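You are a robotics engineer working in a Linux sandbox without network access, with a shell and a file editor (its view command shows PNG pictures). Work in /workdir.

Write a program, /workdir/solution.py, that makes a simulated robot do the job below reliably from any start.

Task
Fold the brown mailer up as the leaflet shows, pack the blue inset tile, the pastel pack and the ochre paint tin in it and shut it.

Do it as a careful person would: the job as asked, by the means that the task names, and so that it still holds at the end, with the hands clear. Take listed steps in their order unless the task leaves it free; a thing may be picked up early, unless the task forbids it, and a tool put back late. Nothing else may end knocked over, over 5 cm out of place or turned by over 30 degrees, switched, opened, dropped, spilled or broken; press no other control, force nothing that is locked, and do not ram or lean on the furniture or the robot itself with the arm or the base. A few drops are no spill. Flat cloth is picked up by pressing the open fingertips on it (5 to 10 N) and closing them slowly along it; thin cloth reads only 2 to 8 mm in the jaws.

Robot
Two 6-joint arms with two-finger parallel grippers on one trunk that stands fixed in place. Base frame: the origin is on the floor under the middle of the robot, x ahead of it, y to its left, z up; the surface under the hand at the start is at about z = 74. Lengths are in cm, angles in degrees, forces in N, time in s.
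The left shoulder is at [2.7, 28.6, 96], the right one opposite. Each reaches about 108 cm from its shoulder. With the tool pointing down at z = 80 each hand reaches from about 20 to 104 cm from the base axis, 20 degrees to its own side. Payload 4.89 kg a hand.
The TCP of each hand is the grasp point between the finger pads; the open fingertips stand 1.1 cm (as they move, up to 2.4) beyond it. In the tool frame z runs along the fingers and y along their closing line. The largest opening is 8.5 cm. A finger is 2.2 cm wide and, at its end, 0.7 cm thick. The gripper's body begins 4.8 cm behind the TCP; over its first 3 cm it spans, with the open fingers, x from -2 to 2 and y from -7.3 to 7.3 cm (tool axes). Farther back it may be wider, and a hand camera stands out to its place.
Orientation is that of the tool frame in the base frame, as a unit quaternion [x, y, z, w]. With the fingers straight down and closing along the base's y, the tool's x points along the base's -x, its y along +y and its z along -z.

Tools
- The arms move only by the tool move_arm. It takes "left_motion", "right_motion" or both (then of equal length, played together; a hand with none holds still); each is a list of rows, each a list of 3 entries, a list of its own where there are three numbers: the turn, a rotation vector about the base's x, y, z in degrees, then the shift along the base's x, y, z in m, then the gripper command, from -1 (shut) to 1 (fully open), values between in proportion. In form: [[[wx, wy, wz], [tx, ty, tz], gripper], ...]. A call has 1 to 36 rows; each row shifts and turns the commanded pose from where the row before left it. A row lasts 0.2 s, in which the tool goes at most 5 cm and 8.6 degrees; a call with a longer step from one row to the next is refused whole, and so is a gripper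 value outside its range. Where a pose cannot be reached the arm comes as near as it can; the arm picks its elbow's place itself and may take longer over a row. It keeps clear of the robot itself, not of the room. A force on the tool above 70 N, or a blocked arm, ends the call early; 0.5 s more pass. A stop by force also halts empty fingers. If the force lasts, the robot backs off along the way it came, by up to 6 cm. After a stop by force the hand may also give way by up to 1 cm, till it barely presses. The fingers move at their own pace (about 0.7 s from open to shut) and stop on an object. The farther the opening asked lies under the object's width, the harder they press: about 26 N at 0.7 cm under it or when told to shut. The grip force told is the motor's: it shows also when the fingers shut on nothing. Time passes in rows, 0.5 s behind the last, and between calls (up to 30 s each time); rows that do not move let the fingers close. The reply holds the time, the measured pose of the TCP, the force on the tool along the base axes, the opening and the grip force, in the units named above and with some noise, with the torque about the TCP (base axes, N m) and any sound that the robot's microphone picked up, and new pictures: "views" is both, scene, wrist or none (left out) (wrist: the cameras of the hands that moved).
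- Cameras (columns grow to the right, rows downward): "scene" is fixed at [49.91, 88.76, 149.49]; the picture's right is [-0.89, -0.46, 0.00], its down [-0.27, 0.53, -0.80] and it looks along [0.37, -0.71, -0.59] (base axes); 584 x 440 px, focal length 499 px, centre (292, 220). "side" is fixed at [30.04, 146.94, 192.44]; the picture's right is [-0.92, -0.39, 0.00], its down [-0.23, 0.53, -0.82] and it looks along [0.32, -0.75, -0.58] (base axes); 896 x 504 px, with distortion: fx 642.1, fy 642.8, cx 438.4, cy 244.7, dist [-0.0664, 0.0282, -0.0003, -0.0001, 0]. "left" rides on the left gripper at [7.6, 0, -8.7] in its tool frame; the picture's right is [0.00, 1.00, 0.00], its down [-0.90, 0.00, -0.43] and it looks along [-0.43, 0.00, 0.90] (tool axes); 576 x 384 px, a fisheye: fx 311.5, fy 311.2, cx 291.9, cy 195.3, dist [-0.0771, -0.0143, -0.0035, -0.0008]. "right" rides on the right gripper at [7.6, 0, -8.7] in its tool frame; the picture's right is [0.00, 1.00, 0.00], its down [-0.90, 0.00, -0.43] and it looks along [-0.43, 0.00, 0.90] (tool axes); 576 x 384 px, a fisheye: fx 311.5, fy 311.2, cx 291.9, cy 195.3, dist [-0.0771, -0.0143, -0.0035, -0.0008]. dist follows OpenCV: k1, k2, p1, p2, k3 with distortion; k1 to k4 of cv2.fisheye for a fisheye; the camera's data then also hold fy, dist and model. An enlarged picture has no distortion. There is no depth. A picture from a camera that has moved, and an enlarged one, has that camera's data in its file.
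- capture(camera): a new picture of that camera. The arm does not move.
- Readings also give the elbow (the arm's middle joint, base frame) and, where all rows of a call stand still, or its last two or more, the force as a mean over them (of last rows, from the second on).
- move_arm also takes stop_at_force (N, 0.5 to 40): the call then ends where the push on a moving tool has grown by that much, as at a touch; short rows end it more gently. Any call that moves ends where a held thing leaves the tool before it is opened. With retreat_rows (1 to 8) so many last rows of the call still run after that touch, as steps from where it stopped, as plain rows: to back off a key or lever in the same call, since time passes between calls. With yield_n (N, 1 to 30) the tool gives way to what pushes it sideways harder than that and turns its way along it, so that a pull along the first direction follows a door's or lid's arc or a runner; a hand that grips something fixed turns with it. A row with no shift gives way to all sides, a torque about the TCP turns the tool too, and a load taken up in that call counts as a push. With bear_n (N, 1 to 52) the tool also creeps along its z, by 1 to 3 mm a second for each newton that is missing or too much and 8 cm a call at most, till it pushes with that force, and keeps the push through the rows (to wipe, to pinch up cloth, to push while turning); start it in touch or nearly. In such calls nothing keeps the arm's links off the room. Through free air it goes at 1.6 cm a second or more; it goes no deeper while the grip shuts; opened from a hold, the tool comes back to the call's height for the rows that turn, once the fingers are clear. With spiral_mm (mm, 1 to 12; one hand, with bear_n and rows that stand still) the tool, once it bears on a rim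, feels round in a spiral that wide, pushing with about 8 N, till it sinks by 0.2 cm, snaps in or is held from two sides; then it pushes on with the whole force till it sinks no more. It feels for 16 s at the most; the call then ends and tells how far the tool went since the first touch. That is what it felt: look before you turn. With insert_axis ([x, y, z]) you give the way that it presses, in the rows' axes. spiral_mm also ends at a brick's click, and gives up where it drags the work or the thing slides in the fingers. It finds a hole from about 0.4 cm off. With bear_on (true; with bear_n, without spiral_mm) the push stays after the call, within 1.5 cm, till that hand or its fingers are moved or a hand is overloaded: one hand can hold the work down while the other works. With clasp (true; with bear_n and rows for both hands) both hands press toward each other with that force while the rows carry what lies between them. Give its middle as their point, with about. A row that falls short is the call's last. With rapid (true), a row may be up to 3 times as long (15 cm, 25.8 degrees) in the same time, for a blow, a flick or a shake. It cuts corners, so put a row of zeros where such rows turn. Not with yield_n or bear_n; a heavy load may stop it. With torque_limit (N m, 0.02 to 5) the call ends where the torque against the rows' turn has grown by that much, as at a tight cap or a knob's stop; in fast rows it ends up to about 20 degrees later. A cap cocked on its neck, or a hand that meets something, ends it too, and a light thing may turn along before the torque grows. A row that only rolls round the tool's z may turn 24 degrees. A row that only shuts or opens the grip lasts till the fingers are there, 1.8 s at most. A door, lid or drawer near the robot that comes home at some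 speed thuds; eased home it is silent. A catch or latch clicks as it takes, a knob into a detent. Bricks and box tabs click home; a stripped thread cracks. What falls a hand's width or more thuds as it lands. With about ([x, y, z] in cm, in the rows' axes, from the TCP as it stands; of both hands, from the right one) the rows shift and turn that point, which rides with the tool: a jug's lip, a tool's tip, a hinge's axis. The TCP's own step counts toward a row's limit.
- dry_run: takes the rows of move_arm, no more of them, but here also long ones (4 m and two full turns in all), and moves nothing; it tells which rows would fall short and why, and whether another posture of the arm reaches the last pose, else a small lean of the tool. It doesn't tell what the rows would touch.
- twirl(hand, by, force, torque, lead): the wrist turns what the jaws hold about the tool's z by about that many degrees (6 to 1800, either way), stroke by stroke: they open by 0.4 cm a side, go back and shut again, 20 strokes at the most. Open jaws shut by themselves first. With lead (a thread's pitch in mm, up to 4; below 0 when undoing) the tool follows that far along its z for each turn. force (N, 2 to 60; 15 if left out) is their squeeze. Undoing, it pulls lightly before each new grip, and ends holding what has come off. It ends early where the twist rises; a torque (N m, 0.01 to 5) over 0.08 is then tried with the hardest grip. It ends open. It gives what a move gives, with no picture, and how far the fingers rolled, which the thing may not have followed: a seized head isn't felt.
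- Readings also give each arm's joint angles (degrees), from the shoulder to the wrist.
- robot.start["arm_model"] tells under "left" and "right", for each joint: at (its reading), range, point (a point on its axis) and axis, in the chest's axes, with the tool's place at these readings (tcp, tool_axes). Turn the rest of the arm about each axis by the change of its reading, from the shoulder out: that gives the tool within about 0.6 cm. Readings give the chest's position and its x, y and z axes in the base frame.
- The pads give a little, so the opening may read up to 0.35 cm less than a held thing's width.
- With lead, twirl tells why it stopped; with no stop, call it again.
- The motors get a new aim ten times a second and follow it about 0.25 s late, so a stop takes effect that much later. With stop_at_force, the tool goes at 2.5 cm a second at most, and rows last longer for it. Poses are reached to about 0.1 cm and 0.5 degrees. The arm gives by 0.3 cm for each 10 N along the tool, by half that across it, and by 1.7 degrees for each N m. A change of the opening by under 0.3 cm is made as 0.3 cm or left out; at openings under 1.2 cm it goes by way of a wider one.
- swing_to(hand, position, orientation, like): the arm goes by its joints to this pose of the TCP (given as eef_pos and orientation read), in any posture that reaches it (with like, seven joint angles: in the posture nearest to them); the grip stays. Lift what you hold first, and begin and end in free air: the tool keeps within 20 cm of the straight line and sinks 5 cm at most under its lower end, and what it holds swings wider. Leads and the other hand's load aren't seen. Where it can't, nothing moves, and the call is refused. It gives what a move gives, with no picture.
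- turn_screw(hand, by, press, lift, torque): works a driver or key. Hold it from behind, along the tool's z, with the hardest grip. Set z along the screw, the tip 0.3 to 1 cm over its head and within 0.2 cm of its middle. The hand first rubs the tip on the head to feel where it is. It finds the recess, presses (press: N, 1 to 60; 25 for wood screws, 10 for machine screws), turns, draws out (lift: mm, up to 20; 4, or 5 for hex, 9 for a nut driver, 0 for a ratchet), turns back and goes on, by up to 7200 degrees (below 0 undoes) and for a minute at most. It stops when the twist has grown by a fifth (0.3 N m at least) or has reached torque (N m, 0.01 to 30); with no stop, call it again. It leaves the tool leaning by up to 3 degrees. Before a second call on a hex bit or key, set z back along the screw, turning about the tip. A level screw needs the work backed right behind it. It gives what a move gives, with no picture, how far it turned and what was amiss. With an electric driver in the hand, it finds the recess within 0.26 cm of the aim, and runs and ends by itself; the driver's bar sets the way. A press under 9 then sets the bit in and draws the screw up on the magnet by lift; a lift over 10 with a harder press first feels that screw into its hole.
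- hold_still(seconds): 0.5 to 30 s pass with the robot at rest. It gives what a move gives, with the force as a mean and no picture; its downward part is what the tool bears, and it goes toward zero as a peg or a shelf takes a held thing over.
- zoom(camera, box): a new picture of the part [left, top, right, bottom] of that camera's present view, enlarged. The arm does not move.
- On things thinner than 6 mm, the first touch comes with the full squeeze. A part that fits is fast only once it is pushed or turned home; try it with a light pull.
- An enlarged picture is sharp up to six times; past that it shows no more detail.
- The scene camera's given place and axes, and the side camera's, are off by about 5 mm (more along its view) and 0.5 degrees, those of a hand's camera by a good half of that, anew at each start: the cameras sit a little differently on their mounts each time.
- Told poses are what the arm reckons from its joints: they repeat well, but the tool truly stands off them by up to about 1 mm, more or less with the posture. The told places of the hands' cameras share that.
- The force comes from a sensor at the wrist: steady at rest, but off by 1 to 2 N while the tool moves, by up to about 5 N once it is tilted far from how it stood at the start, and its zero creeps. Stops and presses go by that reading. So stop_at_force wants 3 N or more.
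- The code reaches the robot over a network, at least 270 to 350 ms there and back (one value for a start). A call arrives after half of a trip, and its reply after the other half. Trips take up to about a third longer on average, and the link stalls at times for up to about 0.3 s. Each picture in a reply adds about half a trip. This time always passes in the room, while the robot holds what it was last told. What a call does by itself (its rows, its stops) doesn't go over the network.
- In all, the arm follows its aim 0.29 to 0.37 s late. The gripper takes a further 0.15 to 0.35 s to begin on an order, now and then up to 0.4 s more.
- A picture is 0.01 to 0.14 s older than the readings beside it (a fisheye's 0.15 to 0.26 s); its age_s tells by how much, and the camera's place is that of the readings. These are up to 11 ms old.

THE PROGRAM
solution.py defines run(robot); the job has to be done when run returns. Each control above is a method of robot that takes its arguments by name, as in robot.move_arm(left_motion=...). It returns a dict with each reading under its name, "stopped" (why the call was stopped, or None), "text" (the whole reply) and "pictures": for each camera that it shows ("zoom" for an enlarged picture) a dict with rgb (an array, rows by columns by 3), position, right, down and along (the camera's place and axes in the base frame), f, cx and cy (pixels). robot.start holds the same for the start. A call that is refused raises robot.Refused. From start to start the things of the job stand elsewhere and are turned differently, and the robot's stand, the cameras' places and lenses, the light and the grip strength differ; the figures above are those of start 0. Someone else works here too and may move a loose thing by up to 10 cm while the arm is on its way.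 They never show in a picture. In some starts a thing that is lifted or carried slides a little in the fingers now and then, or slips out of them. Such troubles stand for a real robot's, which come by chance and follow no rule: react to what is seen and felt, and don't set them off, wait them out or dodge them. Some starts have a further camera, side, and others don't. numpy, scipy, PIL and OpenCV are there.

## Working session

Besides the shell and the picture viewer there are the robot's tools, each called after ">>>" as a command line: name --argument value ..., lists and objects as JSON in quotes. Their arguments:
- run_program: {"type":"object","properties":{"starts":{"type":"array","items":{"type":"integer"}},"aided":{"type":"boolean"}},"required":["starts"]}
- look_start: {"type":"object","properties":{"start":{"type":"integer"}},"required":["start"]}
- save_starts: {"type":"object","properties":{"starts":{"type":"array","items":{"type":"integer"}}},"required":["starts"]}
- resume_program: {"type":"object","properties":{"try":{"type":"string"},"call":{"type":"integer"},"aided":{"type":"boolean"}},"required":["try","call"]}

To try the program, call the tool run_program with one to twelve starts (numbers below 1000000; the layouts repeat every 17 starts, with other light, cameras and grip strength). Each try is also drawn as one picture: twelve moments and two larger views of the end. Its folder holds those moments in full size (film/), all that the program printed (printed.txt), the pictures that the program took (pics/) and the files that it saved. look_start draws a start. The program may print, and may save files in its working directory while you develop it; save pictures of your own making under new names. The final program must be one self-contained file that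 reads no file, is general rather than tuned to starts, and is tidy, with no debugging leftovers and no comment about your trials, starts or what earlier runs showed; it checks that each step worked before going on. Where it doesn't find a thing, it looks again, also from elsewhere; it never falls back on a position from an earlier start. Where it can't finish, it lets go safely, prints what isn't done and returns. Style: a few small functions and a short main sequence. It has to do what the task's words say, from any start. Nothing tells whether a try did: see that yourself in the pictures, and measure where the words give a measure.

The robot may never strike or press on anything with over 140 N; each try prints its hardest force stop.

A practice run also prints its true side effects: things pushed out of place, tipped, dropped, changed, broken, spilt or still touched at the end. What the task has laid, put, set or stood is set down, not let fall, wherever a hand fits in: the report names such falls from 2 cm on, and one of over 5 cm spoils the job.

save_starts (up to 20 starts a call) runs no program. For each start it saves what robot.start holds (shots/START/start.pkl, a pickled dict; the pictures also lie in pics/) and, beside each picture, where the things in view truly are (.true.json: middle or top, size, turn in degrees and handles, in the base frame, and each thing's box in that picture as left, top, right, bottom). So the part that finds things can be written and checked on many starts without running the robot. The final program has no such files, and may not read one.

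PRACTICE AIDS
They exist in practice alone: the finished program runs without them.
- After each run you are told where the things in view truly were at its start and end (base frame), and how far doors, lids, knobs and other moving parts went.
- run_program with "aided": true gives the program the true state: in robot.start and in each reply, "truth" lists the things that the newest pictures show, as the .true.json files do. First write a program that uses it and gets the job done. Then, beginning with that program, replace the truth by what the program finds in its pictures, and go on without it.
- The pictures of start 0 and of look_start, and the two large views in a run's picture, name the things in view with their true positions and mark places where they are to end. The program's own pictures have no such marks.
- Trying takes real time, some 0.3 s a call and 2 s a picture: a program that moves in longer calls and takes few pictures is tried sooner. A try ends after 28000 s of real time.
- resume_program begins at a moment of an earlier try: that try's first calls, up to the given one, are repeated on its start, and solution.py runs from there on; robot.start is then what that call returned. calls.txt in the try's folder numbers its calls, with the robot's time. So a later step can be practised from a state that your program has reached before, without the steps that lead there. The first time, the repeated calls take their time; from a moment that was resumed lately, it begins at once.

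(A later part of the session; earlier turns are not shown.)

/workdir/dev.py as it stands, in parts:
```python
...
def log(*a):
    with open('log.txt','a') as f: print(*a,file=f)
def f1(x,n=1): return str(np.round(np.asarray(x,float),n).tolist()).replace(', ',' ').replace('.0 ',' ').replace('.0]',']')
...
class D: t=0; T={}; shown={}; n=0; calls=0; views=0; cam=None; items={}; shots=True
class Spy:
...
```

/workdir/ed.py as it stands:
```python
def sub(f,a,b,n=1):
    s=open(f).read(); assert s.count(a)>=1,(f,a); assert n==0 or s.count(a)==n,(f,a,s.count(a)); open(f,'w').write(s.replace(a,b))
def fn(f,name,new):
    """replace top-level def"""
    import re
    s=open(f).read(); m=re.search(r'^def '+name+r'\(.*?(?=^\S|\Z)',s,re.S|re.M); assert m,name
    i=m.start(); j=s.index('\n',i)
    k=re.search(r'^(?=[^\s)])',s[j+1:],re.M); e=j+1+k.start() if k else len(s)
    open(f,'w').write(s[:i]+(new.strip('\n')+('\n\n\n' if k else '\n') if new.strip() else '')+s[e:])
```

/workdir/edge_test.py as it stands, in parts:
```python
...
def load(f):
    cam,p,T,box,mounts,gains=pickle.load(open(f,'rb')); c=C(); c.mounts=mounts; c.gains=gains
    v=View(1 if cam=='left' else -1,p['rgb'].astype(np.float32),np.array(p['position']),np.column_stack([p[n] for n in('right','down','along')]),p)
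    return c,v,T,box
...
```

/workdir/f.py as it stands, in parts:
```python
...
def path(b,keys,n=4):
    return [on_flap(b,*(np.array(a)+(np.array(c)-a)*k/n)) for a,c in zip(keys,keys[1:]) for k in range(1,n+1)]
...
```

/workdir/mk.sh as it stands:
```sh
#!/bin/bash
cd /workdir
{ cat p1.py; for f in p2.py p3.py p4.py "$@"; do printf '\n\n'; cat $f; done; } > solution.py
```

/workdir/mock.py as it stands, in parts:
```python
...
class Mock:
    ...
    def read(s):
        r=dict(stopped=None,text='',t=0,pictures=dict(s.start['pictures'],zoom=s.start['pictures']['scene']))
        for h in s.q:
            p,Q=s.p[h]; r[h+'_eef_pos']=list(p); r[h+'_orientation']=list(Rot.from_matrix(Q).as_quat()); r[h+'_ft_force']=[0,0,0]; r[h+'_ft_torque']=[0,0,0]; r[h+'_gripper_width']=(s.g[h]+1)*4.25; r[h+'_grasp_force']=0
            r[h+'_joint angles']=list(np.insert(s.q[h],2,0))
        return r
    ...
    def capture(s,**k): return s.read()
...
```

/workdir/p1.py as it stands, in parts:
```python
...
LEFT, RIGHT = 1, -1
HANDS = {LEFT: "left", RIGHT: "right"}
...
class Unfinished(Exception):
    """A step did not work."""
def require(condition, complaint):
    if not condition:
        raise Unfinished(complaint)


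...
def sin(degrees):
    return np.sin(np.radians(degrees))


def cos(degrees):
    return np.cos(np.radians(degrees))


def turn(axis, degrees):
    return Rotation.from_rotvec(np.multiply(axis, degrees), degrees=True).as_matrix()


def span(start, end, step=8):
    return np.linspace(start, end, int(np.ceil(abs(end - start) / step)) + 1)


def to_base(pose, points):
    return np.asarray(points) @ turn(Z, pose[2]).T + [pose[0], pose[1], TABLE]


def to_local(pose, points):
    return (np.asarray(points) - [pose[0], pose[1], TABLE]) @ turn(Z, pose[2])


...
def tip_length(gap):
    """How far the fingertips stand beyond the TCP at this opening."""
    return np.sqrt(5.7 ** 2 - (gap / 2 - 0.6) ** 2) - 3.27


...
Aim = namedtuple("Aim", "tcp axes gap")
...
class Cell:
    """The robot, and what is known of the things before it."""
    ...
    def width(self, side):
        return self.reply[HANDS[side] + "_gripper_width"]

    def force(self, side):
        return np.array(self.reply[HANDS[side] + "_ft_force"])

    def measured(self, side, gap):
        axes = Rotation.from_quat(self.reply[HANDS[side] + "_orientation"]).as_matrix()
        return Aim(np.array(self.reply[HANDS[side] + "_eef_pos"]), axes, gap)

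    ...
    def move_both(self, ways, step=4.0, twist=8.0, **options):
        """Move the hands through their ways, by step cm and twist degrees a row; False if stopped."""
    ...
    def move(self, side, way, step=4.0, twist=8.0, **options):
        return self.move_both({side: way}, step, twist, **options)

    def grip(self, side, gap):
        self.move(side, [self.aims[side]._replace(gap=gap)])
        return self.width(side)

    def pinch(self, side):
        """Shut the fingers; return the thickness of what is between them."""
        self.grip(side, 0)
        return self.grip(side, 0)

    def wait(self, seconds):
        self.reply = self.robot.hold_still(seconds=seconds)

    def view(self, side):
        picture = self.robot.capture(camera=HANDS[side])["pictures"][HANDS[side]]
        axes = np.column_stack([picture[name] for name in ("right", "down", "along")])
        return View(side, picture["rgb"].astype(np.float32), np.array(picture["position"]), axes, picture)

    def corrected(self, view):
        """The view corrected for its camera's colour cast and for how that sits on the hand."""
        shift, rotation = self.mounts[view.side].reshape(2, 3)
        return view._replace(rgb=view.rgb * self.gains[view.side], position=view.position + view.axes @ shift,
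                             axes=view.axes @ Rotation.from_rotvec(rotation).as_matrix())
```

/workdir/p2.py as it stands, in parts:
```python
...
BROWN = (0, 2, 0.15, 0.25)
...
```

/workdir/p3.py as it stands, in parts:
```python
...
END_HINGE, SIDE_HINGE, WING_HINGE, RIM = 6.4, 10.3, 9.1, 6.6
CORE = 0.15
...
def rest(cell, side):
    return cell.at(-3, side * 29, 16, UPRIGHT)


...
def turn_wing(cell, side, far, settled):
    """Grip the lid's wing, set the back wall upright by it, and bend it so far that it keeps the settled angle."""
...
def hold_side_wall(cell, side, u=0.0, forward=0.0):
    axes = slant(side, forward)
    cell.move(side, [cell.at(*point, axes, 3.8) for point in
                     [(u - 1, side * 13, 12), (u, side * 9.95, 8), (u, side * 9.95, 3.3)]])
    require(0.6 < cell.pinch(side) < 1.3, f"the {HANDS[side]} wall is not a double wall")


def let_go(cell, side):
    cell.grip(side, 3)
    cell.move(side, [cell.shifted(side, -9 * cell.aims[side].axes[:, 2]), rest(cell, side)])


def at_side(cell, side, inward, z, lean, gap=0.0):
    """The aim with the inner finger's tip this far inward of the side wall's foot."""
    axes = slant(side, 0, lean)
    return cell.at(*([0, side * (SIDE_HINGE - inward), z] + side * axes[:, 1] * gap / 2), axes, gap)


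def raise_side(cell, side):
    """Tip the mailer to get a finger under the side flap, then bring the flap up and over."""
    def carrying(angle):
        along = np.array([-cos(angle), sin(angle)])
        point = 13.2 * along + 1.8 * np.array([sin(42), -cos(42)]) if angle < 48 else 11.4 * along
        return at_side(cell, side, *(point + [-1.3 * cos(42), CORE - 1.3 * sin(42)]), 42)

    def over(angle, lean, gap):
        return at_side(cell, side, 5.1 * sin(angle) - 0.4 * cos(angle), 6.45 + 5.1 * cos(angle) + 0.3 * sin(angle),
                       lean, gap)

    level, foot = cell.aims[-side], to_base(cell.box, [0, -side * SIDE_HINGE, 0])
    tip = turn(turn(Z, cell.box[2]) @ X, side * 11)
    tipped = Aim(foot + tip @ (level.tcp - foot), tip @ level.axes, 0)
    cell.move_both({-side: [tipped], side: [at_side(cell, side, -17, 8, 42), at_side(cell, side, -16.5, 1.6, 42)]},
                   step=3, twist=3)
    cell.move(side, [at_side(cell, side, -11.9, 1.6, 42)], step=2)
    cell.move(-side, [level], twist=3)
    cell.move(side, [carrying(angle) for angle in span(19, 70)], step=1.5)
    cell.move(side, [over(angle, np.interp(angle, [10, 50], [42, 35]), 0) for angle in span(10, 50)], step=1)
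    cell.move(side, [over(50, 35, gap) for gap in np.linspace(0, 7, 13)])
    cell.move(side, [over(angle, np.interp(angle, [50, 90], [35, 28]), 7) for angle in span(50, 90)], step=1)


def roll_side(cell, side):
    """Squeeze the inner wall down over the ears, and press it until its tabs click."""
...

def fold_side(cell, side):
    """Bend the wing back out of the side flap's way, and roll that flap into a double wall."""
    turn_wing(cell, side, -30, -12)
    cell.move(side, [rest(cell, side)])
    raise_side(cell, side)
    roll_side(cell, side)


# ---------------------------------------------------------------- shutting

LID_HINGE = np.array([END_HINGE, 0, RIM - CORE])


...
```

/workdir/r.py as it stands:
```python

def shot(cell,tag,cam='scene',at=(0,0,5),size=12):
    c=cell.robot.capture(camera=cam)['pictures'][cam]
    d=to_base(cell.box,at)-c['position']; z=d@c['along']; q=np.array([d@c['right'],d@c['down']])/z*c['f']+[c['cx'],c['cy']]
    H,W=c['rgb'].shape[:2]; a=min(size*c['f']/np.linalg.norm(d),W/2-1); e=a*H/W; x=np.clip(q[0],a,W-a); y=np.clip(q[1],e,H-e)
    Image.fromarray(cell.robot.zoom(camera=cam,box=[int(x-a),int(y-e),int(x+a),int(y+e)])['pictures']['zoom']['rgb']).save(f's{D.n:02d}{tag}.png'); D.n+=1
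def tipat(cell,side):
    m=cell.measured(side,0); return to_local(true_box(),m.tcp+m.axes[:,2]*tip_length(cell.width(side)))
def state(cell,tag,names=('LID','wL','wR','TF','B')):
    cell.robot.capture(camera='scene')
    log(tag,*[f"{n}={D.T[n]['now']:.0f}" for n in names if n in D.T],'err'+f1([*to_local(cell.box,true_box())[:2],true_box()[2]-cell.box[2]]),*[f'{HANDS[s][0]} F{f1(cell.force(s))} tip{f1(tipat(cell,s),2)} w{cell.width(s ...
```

View /workdir/runs/064_start2/film.png

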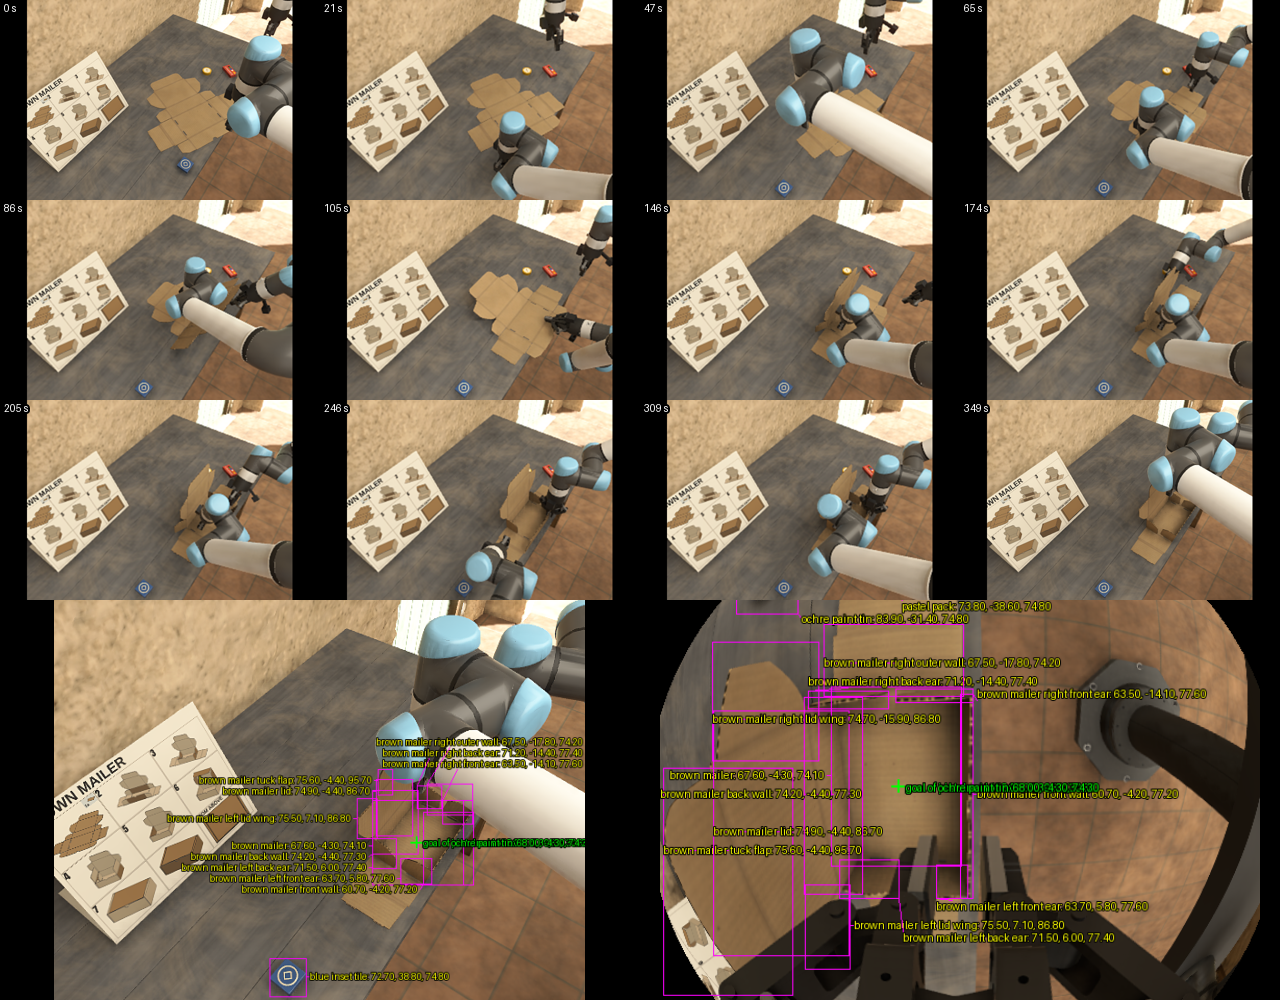

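```bash
cd /workdir && sed -n '108,124p' runs/064_start2/calls.txt | tr '\n' ';'; cat > q2.py <<'E'
def run(robot):
    spy=Spy(robot); cell=Cell(spy); D.shots=False
    for c in ('scene','left','right'): spy.capture(camera=c)
    cell.box=np.array([67.5,-4.3,-0.9])
    print({k:v for k,v in D.T['box'].items() if k!='box'})
    for n in('oL','iL','oR','iR','F','B'):
        if n in D.T: print(n,f1(to_local(cell.box,D.T[n]['centre']),2),D.T[n].get('now'),D.T[n].get('tilt'))
    for s in HANDS:
        m=cell.measured(s,0); print(HANDS[s],'tip',f1(to_local(cell.box,m.tcp+m.axes[:,2]*tip_length(cell.width(s))),2),'F',f1(cell.force(s)),'T',cell.reply[HANDS[s]+'_ft_torque'],'w',cell.width(s),f1(m.axes[:,2],2))
    shot(cell,'z',size=22,at=(0,8,3))
E
./mk.sh dev.py r.py q2.py
```

```text
108 269.5 s capture;109 274.6 s move_arm;110 276.6 s move_arm;111 277.8 s move_arm;112 280.2 s move_arm;113 285.0 s hold_still;114 287.1 s move_arm;115 288.6 s move_arm;116 290.8 s move_arm;117 294.7 s move_arm;118 299.2 s move_arm;119 300.7 s move_arm;120 302.6 s move_arm;121 306.0 s move_arm;122 309.4 s move_arm;123 312.9 s move_arm;124 315.1 s move_arm;
```

>>> resume_program --try "064_start2" --call 119 --aided true

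```text
start 2: the program ran to its end; ended at 304 s after 5 calls; force stops 0; side effects: order box front is still touched; picture: runs/065_start2/film.png
truly, at the start (base frame, cm): brown mailer middle [72.3, -1.5, 74.1], turned -114.0 degrees; blue inset tile middle [65.0, 21.6, 74.8], turned -93.0 degrees; brown mailer inside top [72.6, -1.6, 74.3], turned -114.0 degrees; pastel pack middle [73.8, -38.6, 74.8], turned -32.0 degrees; ochre paint tin middle [83.9, -31.4, 74.8], turned -53.0 degrees; brown mailer front wall middle [63.6, 2.4, 74.1], turned to 0.0 degrees (shut 90.0, open 0.0); brown mailer left front ear middle [68.9, 14.1, 74.1], turned to -0.0 degrees (shut 90.0, open 0.0); brown mailer right inner wall middle [64.0, -20.1, 74.1], turned to 0.0 degrees (shut 90.0, open 0.0); brown mailer right front ear middle [58.5, -9.4, 74.1], turned to -0.0 degrees (shut 90.0, open 0.0); brown mailer right wall top middle [65.4, -17.0, 74.1], turned to 0.0 degrees (shut 90.0, open 0.0); brown mailer left outer wall middle [77.8, 10.9, 74.1], turned to 0.0 degrees (shut 90.0, open 0.0); brown mailer left wall top middle [79.2, 14.0, 74.1], turned to 0.0 degrees (shut 90.0, open 0.0); brown mailer right outer wall middle [66.8, -13.8, 74.1], turned to 0.0 degrees (shut 90.0, open 0.0); brown mailer right back ear middle [75.7, -17.1, 74.1], turned to 0.0 degrees (shut 90.0, open 0.0); brown mailer left inner wall middle [80.6, 17.2, 74.1], turned to 0.0 degrees (shut 90.0, open 0.0); brown mailer right lid wing middle [85.0, -19.8, 74.1], turned to 0.0 degrees (shut 90.0, open 0.0)
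truly, at the end (base frame, cm): brown mailer middle [67.5, -5.1, 74.3], turned -91.0 degrees; blue inset tile middle [72.7, 38.8, 74.8], turned -93.0 degrees; brown mailer inside top [67.9, -5.1, 74.5], turned -91.0 degrees; pastel pack middle [73.8, -38.6, 74.8], turned -32.0 degrees; ochre paint tin middle [83.9, -31.4, 74.8], turned -53.0 degrees; brown mailer left inner wall middle [67.8, 15.4, 74.6], turned to 0.2 degrees (shut 90.0, open 0.0); brown mailer right front ear middle [63.8, -14.9, 77.3], turned to 92.4 degrees (shut 90.0, open 0.0); brown mailer front wall middle [61.1, -5.0, 77.6], turned to 89.3 degrees (shut 90.0, open 0.0); brown mailer left wall top middle [67.7, 11.9, 74.5], turned to 0.0 degrees (shut 90.0, open 0.0); brown mailer left outer wall middle [67.7, 8.4, 74.5], turned to 0.0 degrees (shut 90.0, open 0.0); brown mailer right back ear middle [71.0, -15.2, 77.3], turned to 88.1 degrees (shut 90.0, open 0.0); brown mailer right outer wall middle [67.3, -18.6, 74.2], turned to 0.6 degrees (shut 90.0, open 0.0); brown mailer back wall middle [74.0, -5.2, 77.4], turned to 87.8 degrees (shut 90.0, open 0.0); brown mailer right wall top middle [67.2, -22.0, 74.2], turned to 0.7 degrees (shut 90.0, open 0.0); brown mailer left back ear middle [71.3, 5.2, 77.5], turned to 83.7 degrees (shut 90.0, open 0.0); brown mailer left front ear middle [64.1, 4.7, 77.6], turned to 95.9 degrees (shut 90.0, open 0.0)
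truly, parts that move: brown mailer front wall turns from 90 (shut) to 0 (open) degrees: 0 at the start, 0 to 138.7 on the way, 89.3 at the end; brown mailer left front ear turns from 90 (shut) to 0 (open) degrees: -0 at the start, -8 to 163.2 on the way, 95.9 at the end; brown mailer right inner wall turns from 90 (shut) to 0 (open) degrees: 0 at the start, 0 to 0.2 on the way, 0.1 at the end; brown mailer right front ear turns from 90 (shut) to 0 (open) degrees: -0 at the start, -8 to 157.5 on the way, 92.4 at the end; brown mailer right wall top turns from 90 (shut) to 0 (open) degrees: 0 at the start, -0.2 to 0.9 on the way, 0.7 at the end; brown mailer left outer wall turns from 90 (shut) to 0 (open) degrees: 0 at the start, 0 to 1.6 on the way, 0 at the end; brown mailer left wall top turns from 90 (shut) to 0 (open) degrees: 0 at the start, -0.2 to 0 on the way, 0 at the end; brown mailer right outer wall turns from 90 (shut) to 0 (open) degrees: 0 at the start, 0 to 1.4 on the way, 0.6 at the end
{'name': 'brown mailer', 'centre': [67.5, -5.1, 74.3], 'size': [20.6, 12.8, 0.3], 'yaw': -91.0, 'tilt': 1, 'foot_top_z': [74.0, 74.7]}
oL [0 12.7 0.5] 0.0 None
iL [-0.01 19.7 0.6] 0.2 None
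oR [-0.08 -14.3 0.2] 0.6 None
F [-6.39 -0.8 3.6] 89.3 None
B [6.51 -0.8 3.4] 87.8 None
left tip [-0.27 22.2 1.24] F [0.2 0 -0.2] T [-0.03, 0.0, -0.05] w 0.0 [-0.02 -0.67 -0.74]
right tip [-6.43 -5.77 3.36] F [-0.2 0.5 -0.2] T [-0.12, -0.05, -0.02] w 0.26 [0 0.19 -0.98]
```

```bash
cd /workdir && cat > q2.py <<'E'
def show(cell,tag):
    for c in ('scene','left'): cell.robot.capture(camera=c)
    t=D.T['box']
    print(tag,f1(to_local(cell.box,t['centre']),2),'tilt',t['tilt'],*[f"{n}={D.T[n].get('now')}z{D.T[n]['centre'][2]-74:.1f}" for n in('iL','oL','oR') if n in D.T],'F',f1(cell.force(RIGHT)),'T',cell.reply['right_ft_torque'],'grasp',cell.reply['right_grasp_force'])
def run(robot):
    spy=Spy(robot); cell=Cell(spy); D.shots=False
    cell.box=np.array([67.5,-4.3,-0.9]); side=LEFT
    for s in HANDS: cell.aims[s]=cell.aims[s]._replace(gap=0)
    show(cell,'start'); level=cell.aims[RIGHT]
    for pv,ang in ((23.5,8),(10.3,11),(23.5,8)):
        foot=to_base(cell.box,[0,-pv,0]); tip=turn(turn(Z,cell.box[2])@X,ang)
        cell.move(RIGHT,[Aim(foot+tip@(level.tcp-foot),tip@level.axes,0)],step=3,twist=3); cell.wait(2); show(cell,f'pivot {pv}')
        cell.move(RIGHT,[level],twist=3); cell.wait(1); show(cell,'  level')
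E
./mk.sh dev.py r.py q2.py; ls runs | grep '_start2$'
```

```text
038_start2
064_start2
065_start2
```

>>> resume_program --try "064_start2" --call 117 --aided true

```text
start 2: the program ran to its end; ended at 326 s after 26 calls; force stops 0; side effects: order box front is still touched; picture: runs/066_start2/film.png
truly, at the start (base frame, cm): brown mailer middle [72.3, -1.5, 74.1], turned -114.0 degrees; blue inset tile middle [65.0, 21.6, 74.8], turned -93.0 degrees; brown mailer inside top [72.6, -1.6, 74.3], turned -114.0 degrees; pastel pack middle [73.8, -38.6, 74.8], turned -32.0 degrees; ochre paint tin middle [83.9, -31.4, 74.8], turned -53.0 degrees; brown mailer front wall middle [63.6, 2.4, 74.1], turned to 0.0 degrees (shut 90.0, open 0.0); brown mailer left front ear middle [68.9, 14.1, 74.1], turned to -0.0 degrees (shut 90.0, open 0.0); brown mailer right inner wall middle [64.0, -20.1, 74.1], turned to 0.0 degrees (shut 90.0, open 0.0); brown mailer right front ear middle [58.5, -9.4, 74.1], turned to -0.0 degrees (shut 90.0, open 0.0); brown mailer right wall top middle [65.4, -17.0, 74.1], turned to 0.0 degrees (shut 90.0, open 0.0); brown mailer left outer wall middle [77.8, 10.9, 74.1], turned to 0.0 degrees (shut 90.0, open 0.0); brown mailer left wall top middle [79.2, 14.0, 74.1], turned to 0.0 degrees (shut 90.0, open 0.0); brown mailer right outer wall middle [66.8, -13.8, 74.1], turned to 0.0 degrees (shut 90.0, open 0.0); brown mailer right back ear middle [75.7, -17.1, 74.1], turned to 0.0 degrees (shut 90.0, open 0.0); brown mailer left inner wall middle [80.6, 17.2, 74.1], turned to 0.0 degrees (shut 90.0, open 0.0); brown mailer right lid wing middle [85.0, -19.8, 74.1], turned to 0.0 degrees (shut 90.0, open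 0.0)
truly, at the end (base frame, cm): brown mailer middle [67.6, -4.3, 74.2], turned -91.0 degrees; blue inset tile middle [72.7, 38.8, 74.8], turned -93.0 degrees; brown mailer inside top [68.0, -4.3, 74.3], turned -91.0 degrees; pastel pack middle [73.8, -38.6, 74.8], turned -32.0 degrees; ochre paint tin middle [83.9, -31.4, 74.8], turned -53.0 degrees; brown mailer front wall middle [61.2, -4.2, 77.3], turned to 90.5 degrees (shut 90.0, open 0.0); brown mailer right front ear middle [63.9, -14.1, 77.1], turned to 92.4 degrees (shut 90.0, open 0.0); brown mailer right back ear middle [71.1, -14.4, 77.4], turned to 88.1 degrees (shut 90.0, open 0.0); brown mailer right outer wall middle [67.3, -17.8, 74.2], turned to 0.8 degrees (shut 90.0, open 0.0); brown mailer back wall middle [74.2, -4.4, 77.3], turned to 86.3 degrees (shut 90.0, open 0.0); brown mailer right wall top middle [67.3, -21.3, 74.3], turned to 0.9 degrees (shut 90.0, open 0.0); brown mailer left front ear middle [64.2, 5.5, 77.1], turned to 95.9 degrees (shut 90.0, open 0.0); brown mailer lid middle [74.8, -4.4, 86.7], turned to -0.5 degrees (shut 90.0, open 0.0); brown mailer right lid wing middle [74.6, -15.9, 86.8], turned to 1.2 degrees (shut 90.0, open 0.0); brown mailer right inner wall middle [67.2, -24.7, 74.4], turned to 0.7 degrees (shut 90.0, open 0.0); brown mailer left back ear middle [71.5, 6.0, 77.4], turned to 83.7 degrees (shut 90.0, open 0.0)
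truly, parts that move: brown mailer front wall turns from 90 (shut) to 0 (open) degrees: 0 at the start, 0 to 138.7 on the way, 90.5 at the end; brown mailer left front ear turns from 90 (shut) to 0 (open) degrees: -0 at the start, -8 to 163.2 on the way, 95.9 at the end; brown mailer right inner wall turns from 90 (shut) to 0 (open) degrees: 0 at the start, 0 to 0.7 on the way, 0.7 at the end; brown mailer right front ear turns from 90 (shut) to 0 (open) degrees: -0 at the start, -8 to 157.5 on the way, 92.4 at the end; brown mailer right wall top turns from 90 (shut) to 0 (open) degrees: 0 at the start, -0.2 to 0.9 on the way, 0.9 at the end; brown mailer left outer wall turns from 90 (shut) to 0 (open) degrees: 0 at the start, 0 to 1.6 on the way, 0.2 at the end; brown mailer left wall top turns from 90 (shut) to 0 (open) degrees: 0 at the start, -0.2 to 0 on the way, -0.1 at the end; brown mailer right outer wall turns from 90 (shut) to 0 (open) degrees: 0 at the start, 0 to 5.5 on the way, 0.8 at the end
start [-0.1 -0.1 0.2] tilt 0 oR=0.2z0.2 F [-0.3 1.2 2.9] T [-0.24, -0.04, 0.0] grasp 31.2
pivot 23.5 [0.01 -0.5 0.7] tilt 4 oR=0.3z0.6 F [0.2 0.5 0.1] T [-0.16, -0.03, -0.04] grasp 31.1
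  level [0 -0.2 0.2] tilt 0 oR=0.3z0.2 F [-4.6 -11.6 34.3] T [0.09, 0.29, 0.0] grasp 30.9
pivot 10.3 [0.01 -0.4 0.5] tilt 2 oR=2.3z0.2 F [0 5.3 13.6] T [-0.54, 0.04, -0.01] grasp 31.4
  level [0.2 -0.1 0.2] tilt 0 oR=0.7z0.2 F [-2.7 -8.9 28.5] T [0.28, 0.14, 0.01] grasp 31.6
pivot 23.5 [0 -0.1 1.9] tilt 8 iL=0.0z4.6 oR=5.5z0.5 F [-0.1 0.3 -0.4] T [-0.16, 0.01, -0.04] grasp 30.5
  level [0.1 0 0.2] tilt 0 iL=0.0z4.6 oR=0.8z0.2 F [-3.2 -4.6 26.9] T [0.29, 0.22, 0.0] grasp 31.0
```

```bash
cd /workdir; python3 - <<'E'
from ed import *
fn('p3.py','raise_side','''def lift_flap(cell, side):
    """Tip the mailer to get a finger under the side flap, and bring that up; True if it was felt."""
    def carrying(angle):
        along = np.array([-cos(angle), sin(angle)])
        point = 13.2 * along + 1.8 * np.array([sin(42), -cos(42)]) if angle < 48 else 11.4 * along
        return at_side(cell, side, *(point + [-1.3 * cos(42), CORE - 1.3 * sin(42)]), 42)

    level, foot = cell.aims[-side], to_base(cell.box, [0, -side * SIDE_HINGE, 0])
    tip = turn(turn(Z, cell.box[2]) @ X, side * 11)
    tipped = Aim(foot + tip @ (level.tcp - foot), tip @ level.axes, 0)
    cell.move(side, [rest(cell, side)])
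    cell.move_both({-side: [tipped], side: [at_side(cell, side, -17, 8, 42), at_side(cell, side, -16.5, 1.6, 42)]},
                   step=3, twist=3)
    cell.wait(0.5)
    free = cell.force(side)
    cell.move(side, [at_side(cell, side, -11.9, 1.6, 42)], step=2)
    cell.move(-side, [level], twist=3)
    cell.move(side, [carrying(angle) for angle in span(19, 70)], step=1.5)
    cell.wait(0.5)
    return np.linalg.norm(cell.force(side) - free) > 0.9


def raise_side(cell, side):
    """Bring the side flap up and over; the mailer may slide in the other hand, which then grips it anew."""
    def over(angle, lean, gap):
        return at_side(cell, side, 5.1 * sin(angle) - 0.4 * cos(angle), 6.45 + 5.1 * cos(angle) + 0.3 * sin(angle),
                       lean, gap)

    for _ in range(4):
        if lift_flap(cell, side):
            break
        cell.grip(-side, 2)
        require(cell.pinch(-side) > 0.1, "the mailer has slipped out of the hand")
    else:
        raise Unfinished(f"the {HANDS[side]} flap was not lifted")
    cell.move(side, [over(angle, np.interp(angle, [10, 50], [42, 35]), 0) for angle in span(10, 50)], step=1)
    cell.move(side, [over(50, 35, gap) for gap in np.linspace(0, 7, 13)])
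    cell.move(side, [over(angle, np.interp(angle, [50, 90], [35, 28]), 7) for angle in span(50, 90)], step=1)
''')
sub('p3.py','''    turn_wing(cell, side, -30, -12)
    cell.move(side, [rest(cell, side)])
''','''    turn_wing(cell, side, -30, -12)
''')
E
cat > t4.py <<'E'
_lf=lift_flap; _wt=Cell.wait
def _w2(s,seconds):
    _wt(s,seconds)
    if seconds==0.5:
        D.fs.append({h:s.force(h) for h in HANDS})
        if len(D.fs)==1: s.robot.capture(camera='scene'); D.tilt=D.T['box']['tilt'] if 'box' in D.T else None
Cell.wait=_w2; D.fs=[]
def lift_flap(cell,side):
    D.fs=[]; r=_lf(cell,side); d=D.fs[1][side]-D.fs[0][side]; cell.robot.capture(camera='scene')
    log(D.calls,'LIFT',side,r,'tilt',D.tilt,'felt',round(float(np.linalg.norm(d)),2),f1(d),'holder',f1(D.fs[1][-side]),*[f"{n}={D.T[n]['now']:.0f}" for n in('B','F','oL','oR') if n in D.T])
    return r
D.shots=False
E
cat > q2.py <<'E'
def run(robot):
    spy=Spy(robot); cell=Cell(spy); D.shots=False
    cell.box=np.array([67.6,-4.2,-0.9])
    for s in HANDS: cell.aims[s]=cell.aims[s]._replace(gap=0)
    raise_side(cell,LEFT); roll_side(cell,LEFT)
    hold_side_wall(cell, LEFT); let_go(cell, RIGHT); fold_side(cell, RIGHT); cell.move(RIGHT, [rest(cell, RIGHT)]); let_go(cell, LEFT)
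    print(open('log.txt').read())
E
./mk.sh dev.py r.py t4.py q2.py
```

```text
(no output)
```

>>> resume_program --try "064_start2" --call 117 --aided true

```text
start 2: the program crashed; ended at 345 s after 25 calls; force stops 0; side effects: order box front is still touched; picture: runs/067_start2/film.png
truly, at the start (base frame, cm): brown mailer middle [72.3, -1.5, 74.1], turned -114.0 degrees; blue inset tile middle [65.0, 21.6, 74.8], turned -93.0 degrees; brown mailer inside top [72.6, -1.6, 74.3], turned -114.0 degrees; pastel pack middle [73.8, -38.6, 74.8], turned -32.0 degrees; ochre paint tin middle [83.9, -31.4, 74.8], turned -53.0 degrees; brown mailer front wall middle [63.6, 2.4, 74.1], turned to 0.0 degrees (shut 90.0, open 0.0); brown mailer left front ear middle [68.9, 14.1, 74.1], turned to -0.0 degrees (shut 90.0, open 0.0); brown mailer right inner wall middle [64.0, -20.1, 74.1], turned to 0.0 degrees (shut 90.0, open 0.0); brown mailer right front ear middle [58.5, -9.4, 74.1], turned to -0.0 degrees (shut 90.0, open 0.0); brown mailer right wall top middle [65.4, -17.0, 74.1], turned to 0.0 degrees (shut 90.0, open 0.0); brown mailer left outer wall middle [77.8, 10.9, 74.1], turned to 0.0 degrees (shut 90.0, open 0.0); brown mailer left wall top middle [79.2, 14.0, 74.1], turned to 0.0 degrees (shut 90.0, open 0.0); brown mailer right outer wall middle [66.8, -13.8, 74.1], turned to 0.0 degrees (shut 90.0, open 0.0); brown mailer right back ear middle [75.7, -17.1, 74.1], turned to 0.0 degrees (shut 90.0, open 0.0); brown mailer left inner wall middle [80.6, 17.2, 74.1], turned to 0.0 degrees (shut 90.0, open 0.0); brown mailer right lid wing middle [85.0, -19.8, 74.1], turned to 0.0 degrees (shut 90.0, open 0.0)
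truly, at the end (base frame, cm): brown mailer middle [67.6, -4.3, 74.2], turned -91.0 degrees; blue inset tile middle [72.7, 38.8, 74.8], turned -93.0 degrees; brown mailer inside top [68.0, -4.4, 74.3], turned -91.0 degrees; pastel pack middle [73.8, -38.6, 74.8], turned -32.0 degrees; ochre paint tin middle [83.9, -31.4, 74.8], turned -53.0 degrees; brown mailer front wall middle [61.1, -4.3, 77.3], turned to 89.7 degrees (shut 90.0, open 0.0); brown mailer right front ear middle [63.9, -14.2, 77.2], turned to 92.4 degrees (shut 90.0, open 0.0); brown mailer left lid wing middle [75.4, 7.0, 86.8], turned to -12.1 degrees (shut 90.0, open 0.0); brown mailer left back ear middle [71.4, 5.9, 77.3], turned to 83.9 degrees (shut 90.0, open 0.0); brown mailer left front ear middle [64.2, 5.7, 77.2], turned to 88.9 degrees (shut 90.0, open 0.0); brown mailer right back ear middle [71.1, -14.5, 77.3], turned to 88.1 degrees (shut 90.0, open 0.0); brown mailer left outer wall middle [67.8, 9.2, 74.2], turned to 0.3 degrees (shut 90.0, open 0.0); brown mailer right outer wall middle [67.4, -17.8, 74.2], turned to 0.3 degrees (shut 90.0, open 0.0); brown mailer lid middle [74.7, -4.4, 86.7], turned to -0.5 degrees (shut 90.0, open 0.0); brown mailer left wall top middle [67.8, 12.6, 74.2], turned to -0.1 degrees (shut 90.0, open 0.0); brown mailer back wall middle [74.1, -4.4, 77.3], turned to 86.9 degrees (shut 90.0, open 0.0)
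truly, parts that move: brown mailer front wall turns from 90 (shut) to 0 (open) degrees: 0 at the start, 0 to 90 on the way, 89.7 at the end; brown mailer left front ear turns from 90 (shut) to 0 (open) degrees: -0 at the start, -0 to 96 on the way, 88.9 at the end; brown mailer right inner wall turns from 90 (shut) to 0 (open) degrees: 0 at the start, 0 to 0.1 on the way, 0.1 at the end; brown mailer right front ear turns from 90 (shut) to 0 (open) degrees: -0 at the start, -0 to 92.5 on the way, 92.4 at the end; brown mailer right wall top turns from 90 (shut) to 0 (open) degrees: 0 at the start, 0 to 0.7 on the way, 0.7 at the end; brown mailer left outer wall turns from 90 (shut) to 0 (open) degrees: 0 at the start, 0 to 0.4 on the way, 0.3 at the end; brown mailer left wall top turns from 90 (shut) to 0 (open) degrees: 0 at the start, -0.2 to 0 on the way, -0.1 at the end; brown mailer right outer wall turns from 90 (shut) to 0 (open) degrees: 0 at the start, 0 to 0.4 on the way, 0.3 at the end
Traceback (most recent call last):
  File "solution.py", line 1139, in run
    raise_side(cell,LEFT); roll_side(cell,LEFT)
                           ~~~~~~~~~^^^^^^^^^^^
  File "solution.py", line 1082, in g
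    r=f(cell,*a,**k)
  File "solution.py", line 590, in roll_side
    require(cell.clicks > clicks, f"the {HANDS[side]} wall's tabs did not click")
    ~~~~~~~^^^^^^^^^^^^^^^^^^^^^^^^^^^^^^^^^^^^^^^^^^^^^^^^^^^^^^^^^^^^^^^^^^^^^^
  File "solution.py", line 29, in require
    raise Unfinished(complaint)
<run_path>.Unfinished: the left wall's tabs did not click
```

```bash
cd /workdir && cat runs/067_start2/log.txt
```

```text
9 LIFT 1 True tilt 1 felt 1.22 [-0.6 0.7 -0.8] holder [-0.8 -4.8 14.6] B=87 F=90 oL=0 oR=0
12 raise_sideL  B=87 F=90 eBL=84 eBR=88 eFL=96 eFR=92 wL=-12 err[0 -0.2 -0.1]
FAIL roll_sideL the left wall's tabs did not click
25 roll_sideL  eFL=89 err[0 -0.1 -0.1]
```

```bash
cd /workdir && grep -h 'raise_side\|turn_wing' runs/06[34]_start{1,4,5,10}/log.txt 2>/dev/null | cut -c1-90 | head -14; python3 - <<'E'
from ed import *
sub('p3.py','''    cell.wait(0.5)
    free = cell.force(side)
''','')
sub('p3.py','''    cell.wait(0.5)
    return np.linalg.norm(cell.force(side) - free) > 0.9
''','''    where_it_lay = to_base(cell.box, [[[u, side * 20, 0] for u in span(-4, 4, 0.3)]])
    return shows(cell.corrected(cell.view(side)), BROWN, where_it_lay).mean() < 0.5
''')
sub('p3.py','and bring that up; True if it was felt.','and bring that up; True if it has left the table.')
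E
cat > t4.py <<'E'
_lf=lift_flap; _sh=shows
def shows(v,c,p):
    r=_sh(v,c,p); D.last=r; return r
def lift_flap(cell,side):
    r=_lf(cell,side)
    log(D.calls,'LIFT',side,r,'brown',round(float(D.last.mean()),2),'holder',f1(cell.force(-side)),*[f"{n}={D.T[n]['now']:.0f}" for n in('B','F','oL','oR') if n in D.T])
    return r
D.shots=False
E
python3 - <<'E'
import sys; sys.path.insert(0,'/workdir')
from ed import *
import pickle
g=pickle.load(open('/workdir/runs/064_start2/view108.pkl','rb'))
sub('/workdir/q2.py',"    raise_side(cell,LEFT); roll","    cell.gains={1:np.float32(%s),-1:np.float32(%s)}\n    raise_side(cell,LEFT); roll"%(g[5][1].tolist(),g[5][-1].tolist()))
print(g[3])
E
./mk.sh dev.py r.py t4.py q2.py
```

```text
120 turn_wingL  B=90 LID=-1 wL=-12 err[0 0 -0]
128 raise_sideL  B=88 eBL=90 iL=12 oL=90 tL=78 err[0 0 -0]
154 turn_wingR  wR=-12 err[0 0 -0]
162 raise_sideR  eBR=90 iR=12 oR=90 tR=78 err[0 0 -0]
274 turn_wingL  wL=56 err[-0.1 0.2 -0.1]
294 turn_wingR  wR=56 err[-0.1 0.1 -0.1]
132 turn_wingL  B=90 LID=-0 wL=-12 err[-0.1 -0 -0.6]
140 raise_sideL  B=86 eBL=90 iL=12 oL=90 tL=79 err[-0.1 -0 -0.6]
166 turn_wingR  LID=1 wR=-12 err[0 -0 0.4]
174 raise_sideR  eBR=90 iR=11 oR=90 tR=81 err[0 -0 0.4]
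300 turn_wingL  B=90 LID=-1 wL=56 err[-0.2 0.1 -0.2]
320 turn_wingR  iR=87 tR=92 wR=56 err[-0.2 0 -0.2]
134 turn_wingL  B=89 wL=-12 err[-0.1 -0.1 0.6]
142 raise_sideL  eBL=90 iL=12 oL=90 tL=78 err[-0.1 -0.1 -0.4]
[67.28843975 -4.02926235 -1.04924069]
```

>>> resume_program --try "064_start2" --call 117 --aided true

```text
start 2: the program ran to its end; ended at 458 s after 69 calls; force stops 0; side effects: none; picture: runs/068_start2/film.png
truly, at the start (base frame, cm): brown mailer middle [72.3, -1.5, 74.1], turned -114.0 degrees; blue inset tile middle [65.0, 21.6, 74.8], turned -93.0 degrees; brown mailer inside top [72.6, -1.6, 74.3], turned -114.0 degrees; pastel pack middle [73.8, -38.6, 74.8], turned -32.0 degrees; ochre paint tin middle [83.9, -31.4, 74.8], turned -53.0 degrees; brown mailer front wall middle [63.6, 2.4, 74.1], turned to 0.0 degrees (shut 90.0, open 0.0); brown mailer left front ear middle [68.9, 14.1, 74.1], turned to -0.0 degrees (shut 90.0, open 0.0); brown mailer right inner wall middle [64.0, -20.1, 74.1], turned to 0.0 degrees (shut 90.0, open 0.0); brown mailer right front ear middle [58.5, -9.4, 74.1], turned to -0.0 degrees (shut 90.0, open 0.0); brown mailer right wall top middle [65.4, -17.0, 74.1], turned to 0.0 degrees (shut 90.0, open 0.0); brown mailer left outer wall middle [77.8, 10.9, 74.1], turned to 0.0 degrees (shut 90.0, open 0.0); brown mailer left wall top middle [79.2, 14.0, 74.1], turned to 0.0 degrees (shut 90.0, open 0.0); brown mailer right outer wall middle [66.8, -13.8, 74.1], turned to 0.0 degrees (shut 90.0, open 0.0); brown mailer right back ear middle [75.7, -17.1, 74.1], turned to 0.0 degrees (shut 90.0, open 0.0); brown mailer left inner wall middle [80.6, 17.2, 74.1], turned to 0.0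 degrees (shut 90.0, open 0.0); brown mailer right lid wing middle [85.0, -19.8, 74.1], turned to 0.0 degrees (shut 90.0, open 0.0)
truly, at the end (base frame, cm): brown mailer middle [67.7, -4.3, 74.1], turned -91.0 degrees; blue inset tile middle [72.7, 38.8, 74.8], turned -93.0 degrees; brown mailer inside top [68.1, -4.3, 74.3], turned -91.0 degrees; pastel pack middle [73.8, -38.6, 74.8], turned -32.0 degrees; ochre paint tin middle [83.9, -31.4, 74.8], turned -53.0 degrees; brown mailer right lid wing middle [74.4, -15.8, 86.8], turned to -12.3 degrees (shut 90.0, open 0.0); brown mailer left lid wing middle [74.7, 7.2, 86.8], turned to -12.1 degrees (shut 90.0, open 0.0); brown mailer right wall top middle [67.6, -14.3, 80.4], turned to 92.6 degrees (shut 90.0, open 0.0); brown mailer left wall top middle [67.8, 5.8, 80.5], turned to 86.2 degrees (shut 90.0, open 0.0); brown mailer right outer wall middle [67.6, -14.6, 77.3], turned to 89.6 degrees (shut 90.0, open 0.0); brown mailer right front ear middle [64.0, -14.2, 77.2], turned to 89.6 degrees (shut 90.0, open 0.0); brown mailer left outer wall middle [67.8, 6.1, 77.3], turned to 89.6 degrees (shut 90.0, open 0.0); brown mailer left front ear middle [64.2, 5.8, 77.2], turned to 89.6 degrees (shut 90.0, open 0.0); brown mailer right inner wall middle [67.6, -13.9, 77.3], turned to 86.7 degrees (shut 90.0, open 0.0); brown mailer left inner wall middle [67.8, 5.4, 77.4], turned to 93.2 degrees (shut 90.0, open 0.0); brown mailer right back ear middle [71.1, -14.3, 77.2], turned to 89.6 degrees (shut 90.0, open 0.0)
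truly, parts that move: brown mailer front wall turns from 90 (shut) to 0 (open) degrees: 0 at the start, 0 to 90 on the way, 89.6 at the end; brown mailer left front ear turns from 90 (shut) to 0 (open) degrees: -0 at the start, -0 to 96 on the way, 89.6 at the end; brown mailer right inner wall turns from 90 (shut) to 0 (open) degrees: 0 at the start, 0 to 110.1 on the way, 86.7 at the end; brown mailer right front ear turns from 90 (shut) to 0 (open) degrees: -0 at the start, -0 to 92.5 on the way, 89.6 at the end; brown mailer right wall top turns from 90 (shut) to 0 (open) degrees: 0 at the start, 0 to 98.6 on the way, 92.6 at the end; brown mailer left outer wall turns from 90 (shut) to 0 (open) degrees: 0 at the start, 0 to 90.5 on the way, 89.6 at the end; brown mailer left wall top turns from 90 (shut) to 0 (open) degrees: 0 at the start, -0.2 to 98.7 on the way, 86.2 at the end; brown mailer right outer wall turns from 90 (shut) to 0 (open) degrees: 0 at the start, 0 to 90.4 on the way, 89.6 at the end
6 LIFT 1 False brown 1.0 holder [-0.5 -5 15.1] B=87 F=90 oL=0 oR=0
15 LIFT 1 True brown 0.0 holder [-0.7 -4.5 14.2] B=85 F=90 oL=60 oR=1
18 raise_sideL  B=84 F=90 eBL=90 eBR=88 eFL=96 eFR=92 iL=12 oL=90 tL=76 wL=-12 err[0 -0.3 -0.1]
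    !29 heard: click, click
31 roll_sideL  B=86 eFL=90 iL=92 tL=87 err[0 -0.1 -0.1]
34 hold_side_wallL  B=88 err[0 -0.1 -0.1]
44 turn_wingR  B=90 wR=-12 err[0.1 0 -0.1]
50 LIFT -1 True brown 0.0 holder [1 1 0.3] B=90 F=90 oL=90 oR=61
53 raise_sideR  eBR=90 iR=12 oR=90 tR=77 err[0.1 0 -0.1]
    !64 heard: click, click
66 roll_sideR  eFR=90 iR=87 tR=93 err[0.1 0 -0.1]
```

```bash
cd /workdir && python3 - <<'E'
from ed import *
fn('p3.py','raise_side','''def raise_side(cell, side):
    """Push the lifted side flap over the ears, and open the fingers astride it."""
    def over(angle, lean, gap):
        return at_side(cell, side, 5.1 * sin(angle) - 0.4 * cos(angle), 6.45 + 5.1 * cos(angle) + 0.3 * sin(angle),
                       lean, gap)

    cell.move(side, [over(angle, np.interp(angle, [10, 50], [42, 35]), 0) for angle in span(10, 50)], step=1)
    cell.move(side, [over(50, 35, gap) for gap in np.linspace(0, 7, 13)])
    cell.move(side, [over(angle, np.interp(angle, [50, 90], [35, 28]), 7) for angle in span(50, 90)], step=1)
''')
fn('p3.py','fold_side','''def fold_side(cell, side):
    """Bend the wing back out of the side flap's way, and roll that flap into a double wall."""
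    for _ in range(4):
        turn_wing(cell, side, -30, -12)
        if lift_flap(cell, side):
            raise_side(cell, side)
            roll_side(cell, side)
            return
        cell.grip(-side, 2)
        require(cell.pinch(-side) > 0.1, "the mailer has slipped out of the hand")
    raise Unfinished(f"the {HANDS[side]} flap could not be lifted")
''')
E
cat >> t4.py <<'E'
_mb=Cell.move_both
def _m(s,ways,step=4.0,twist=8.0,**o):
    r=_mb(s,ways,step,twist,**o)
    if twist==3 and len(ways)==2:
        s.robot.capture(camera='scene'); s.robot.capture(camera='left'); s.robot.capture(camera='right')
        log('  tipped',D.T['box']['tilt'],*[f"{n}z{D.T[n]['centre'][2]-74:.1f}" for n in('iL','iR') if n in D.T],*[f"{h} T{s.reply[h+'_ft_torque'][0]} g{s.reply[h+'_grasp_force']:.0f}" for h in HANDS.values()])
    return r
Cell.move_both=_m
def pack_items(cell): raise Unfinished('test')
E
./mk.sh dev.py r.py t4.py
```

```text
(no output)
```

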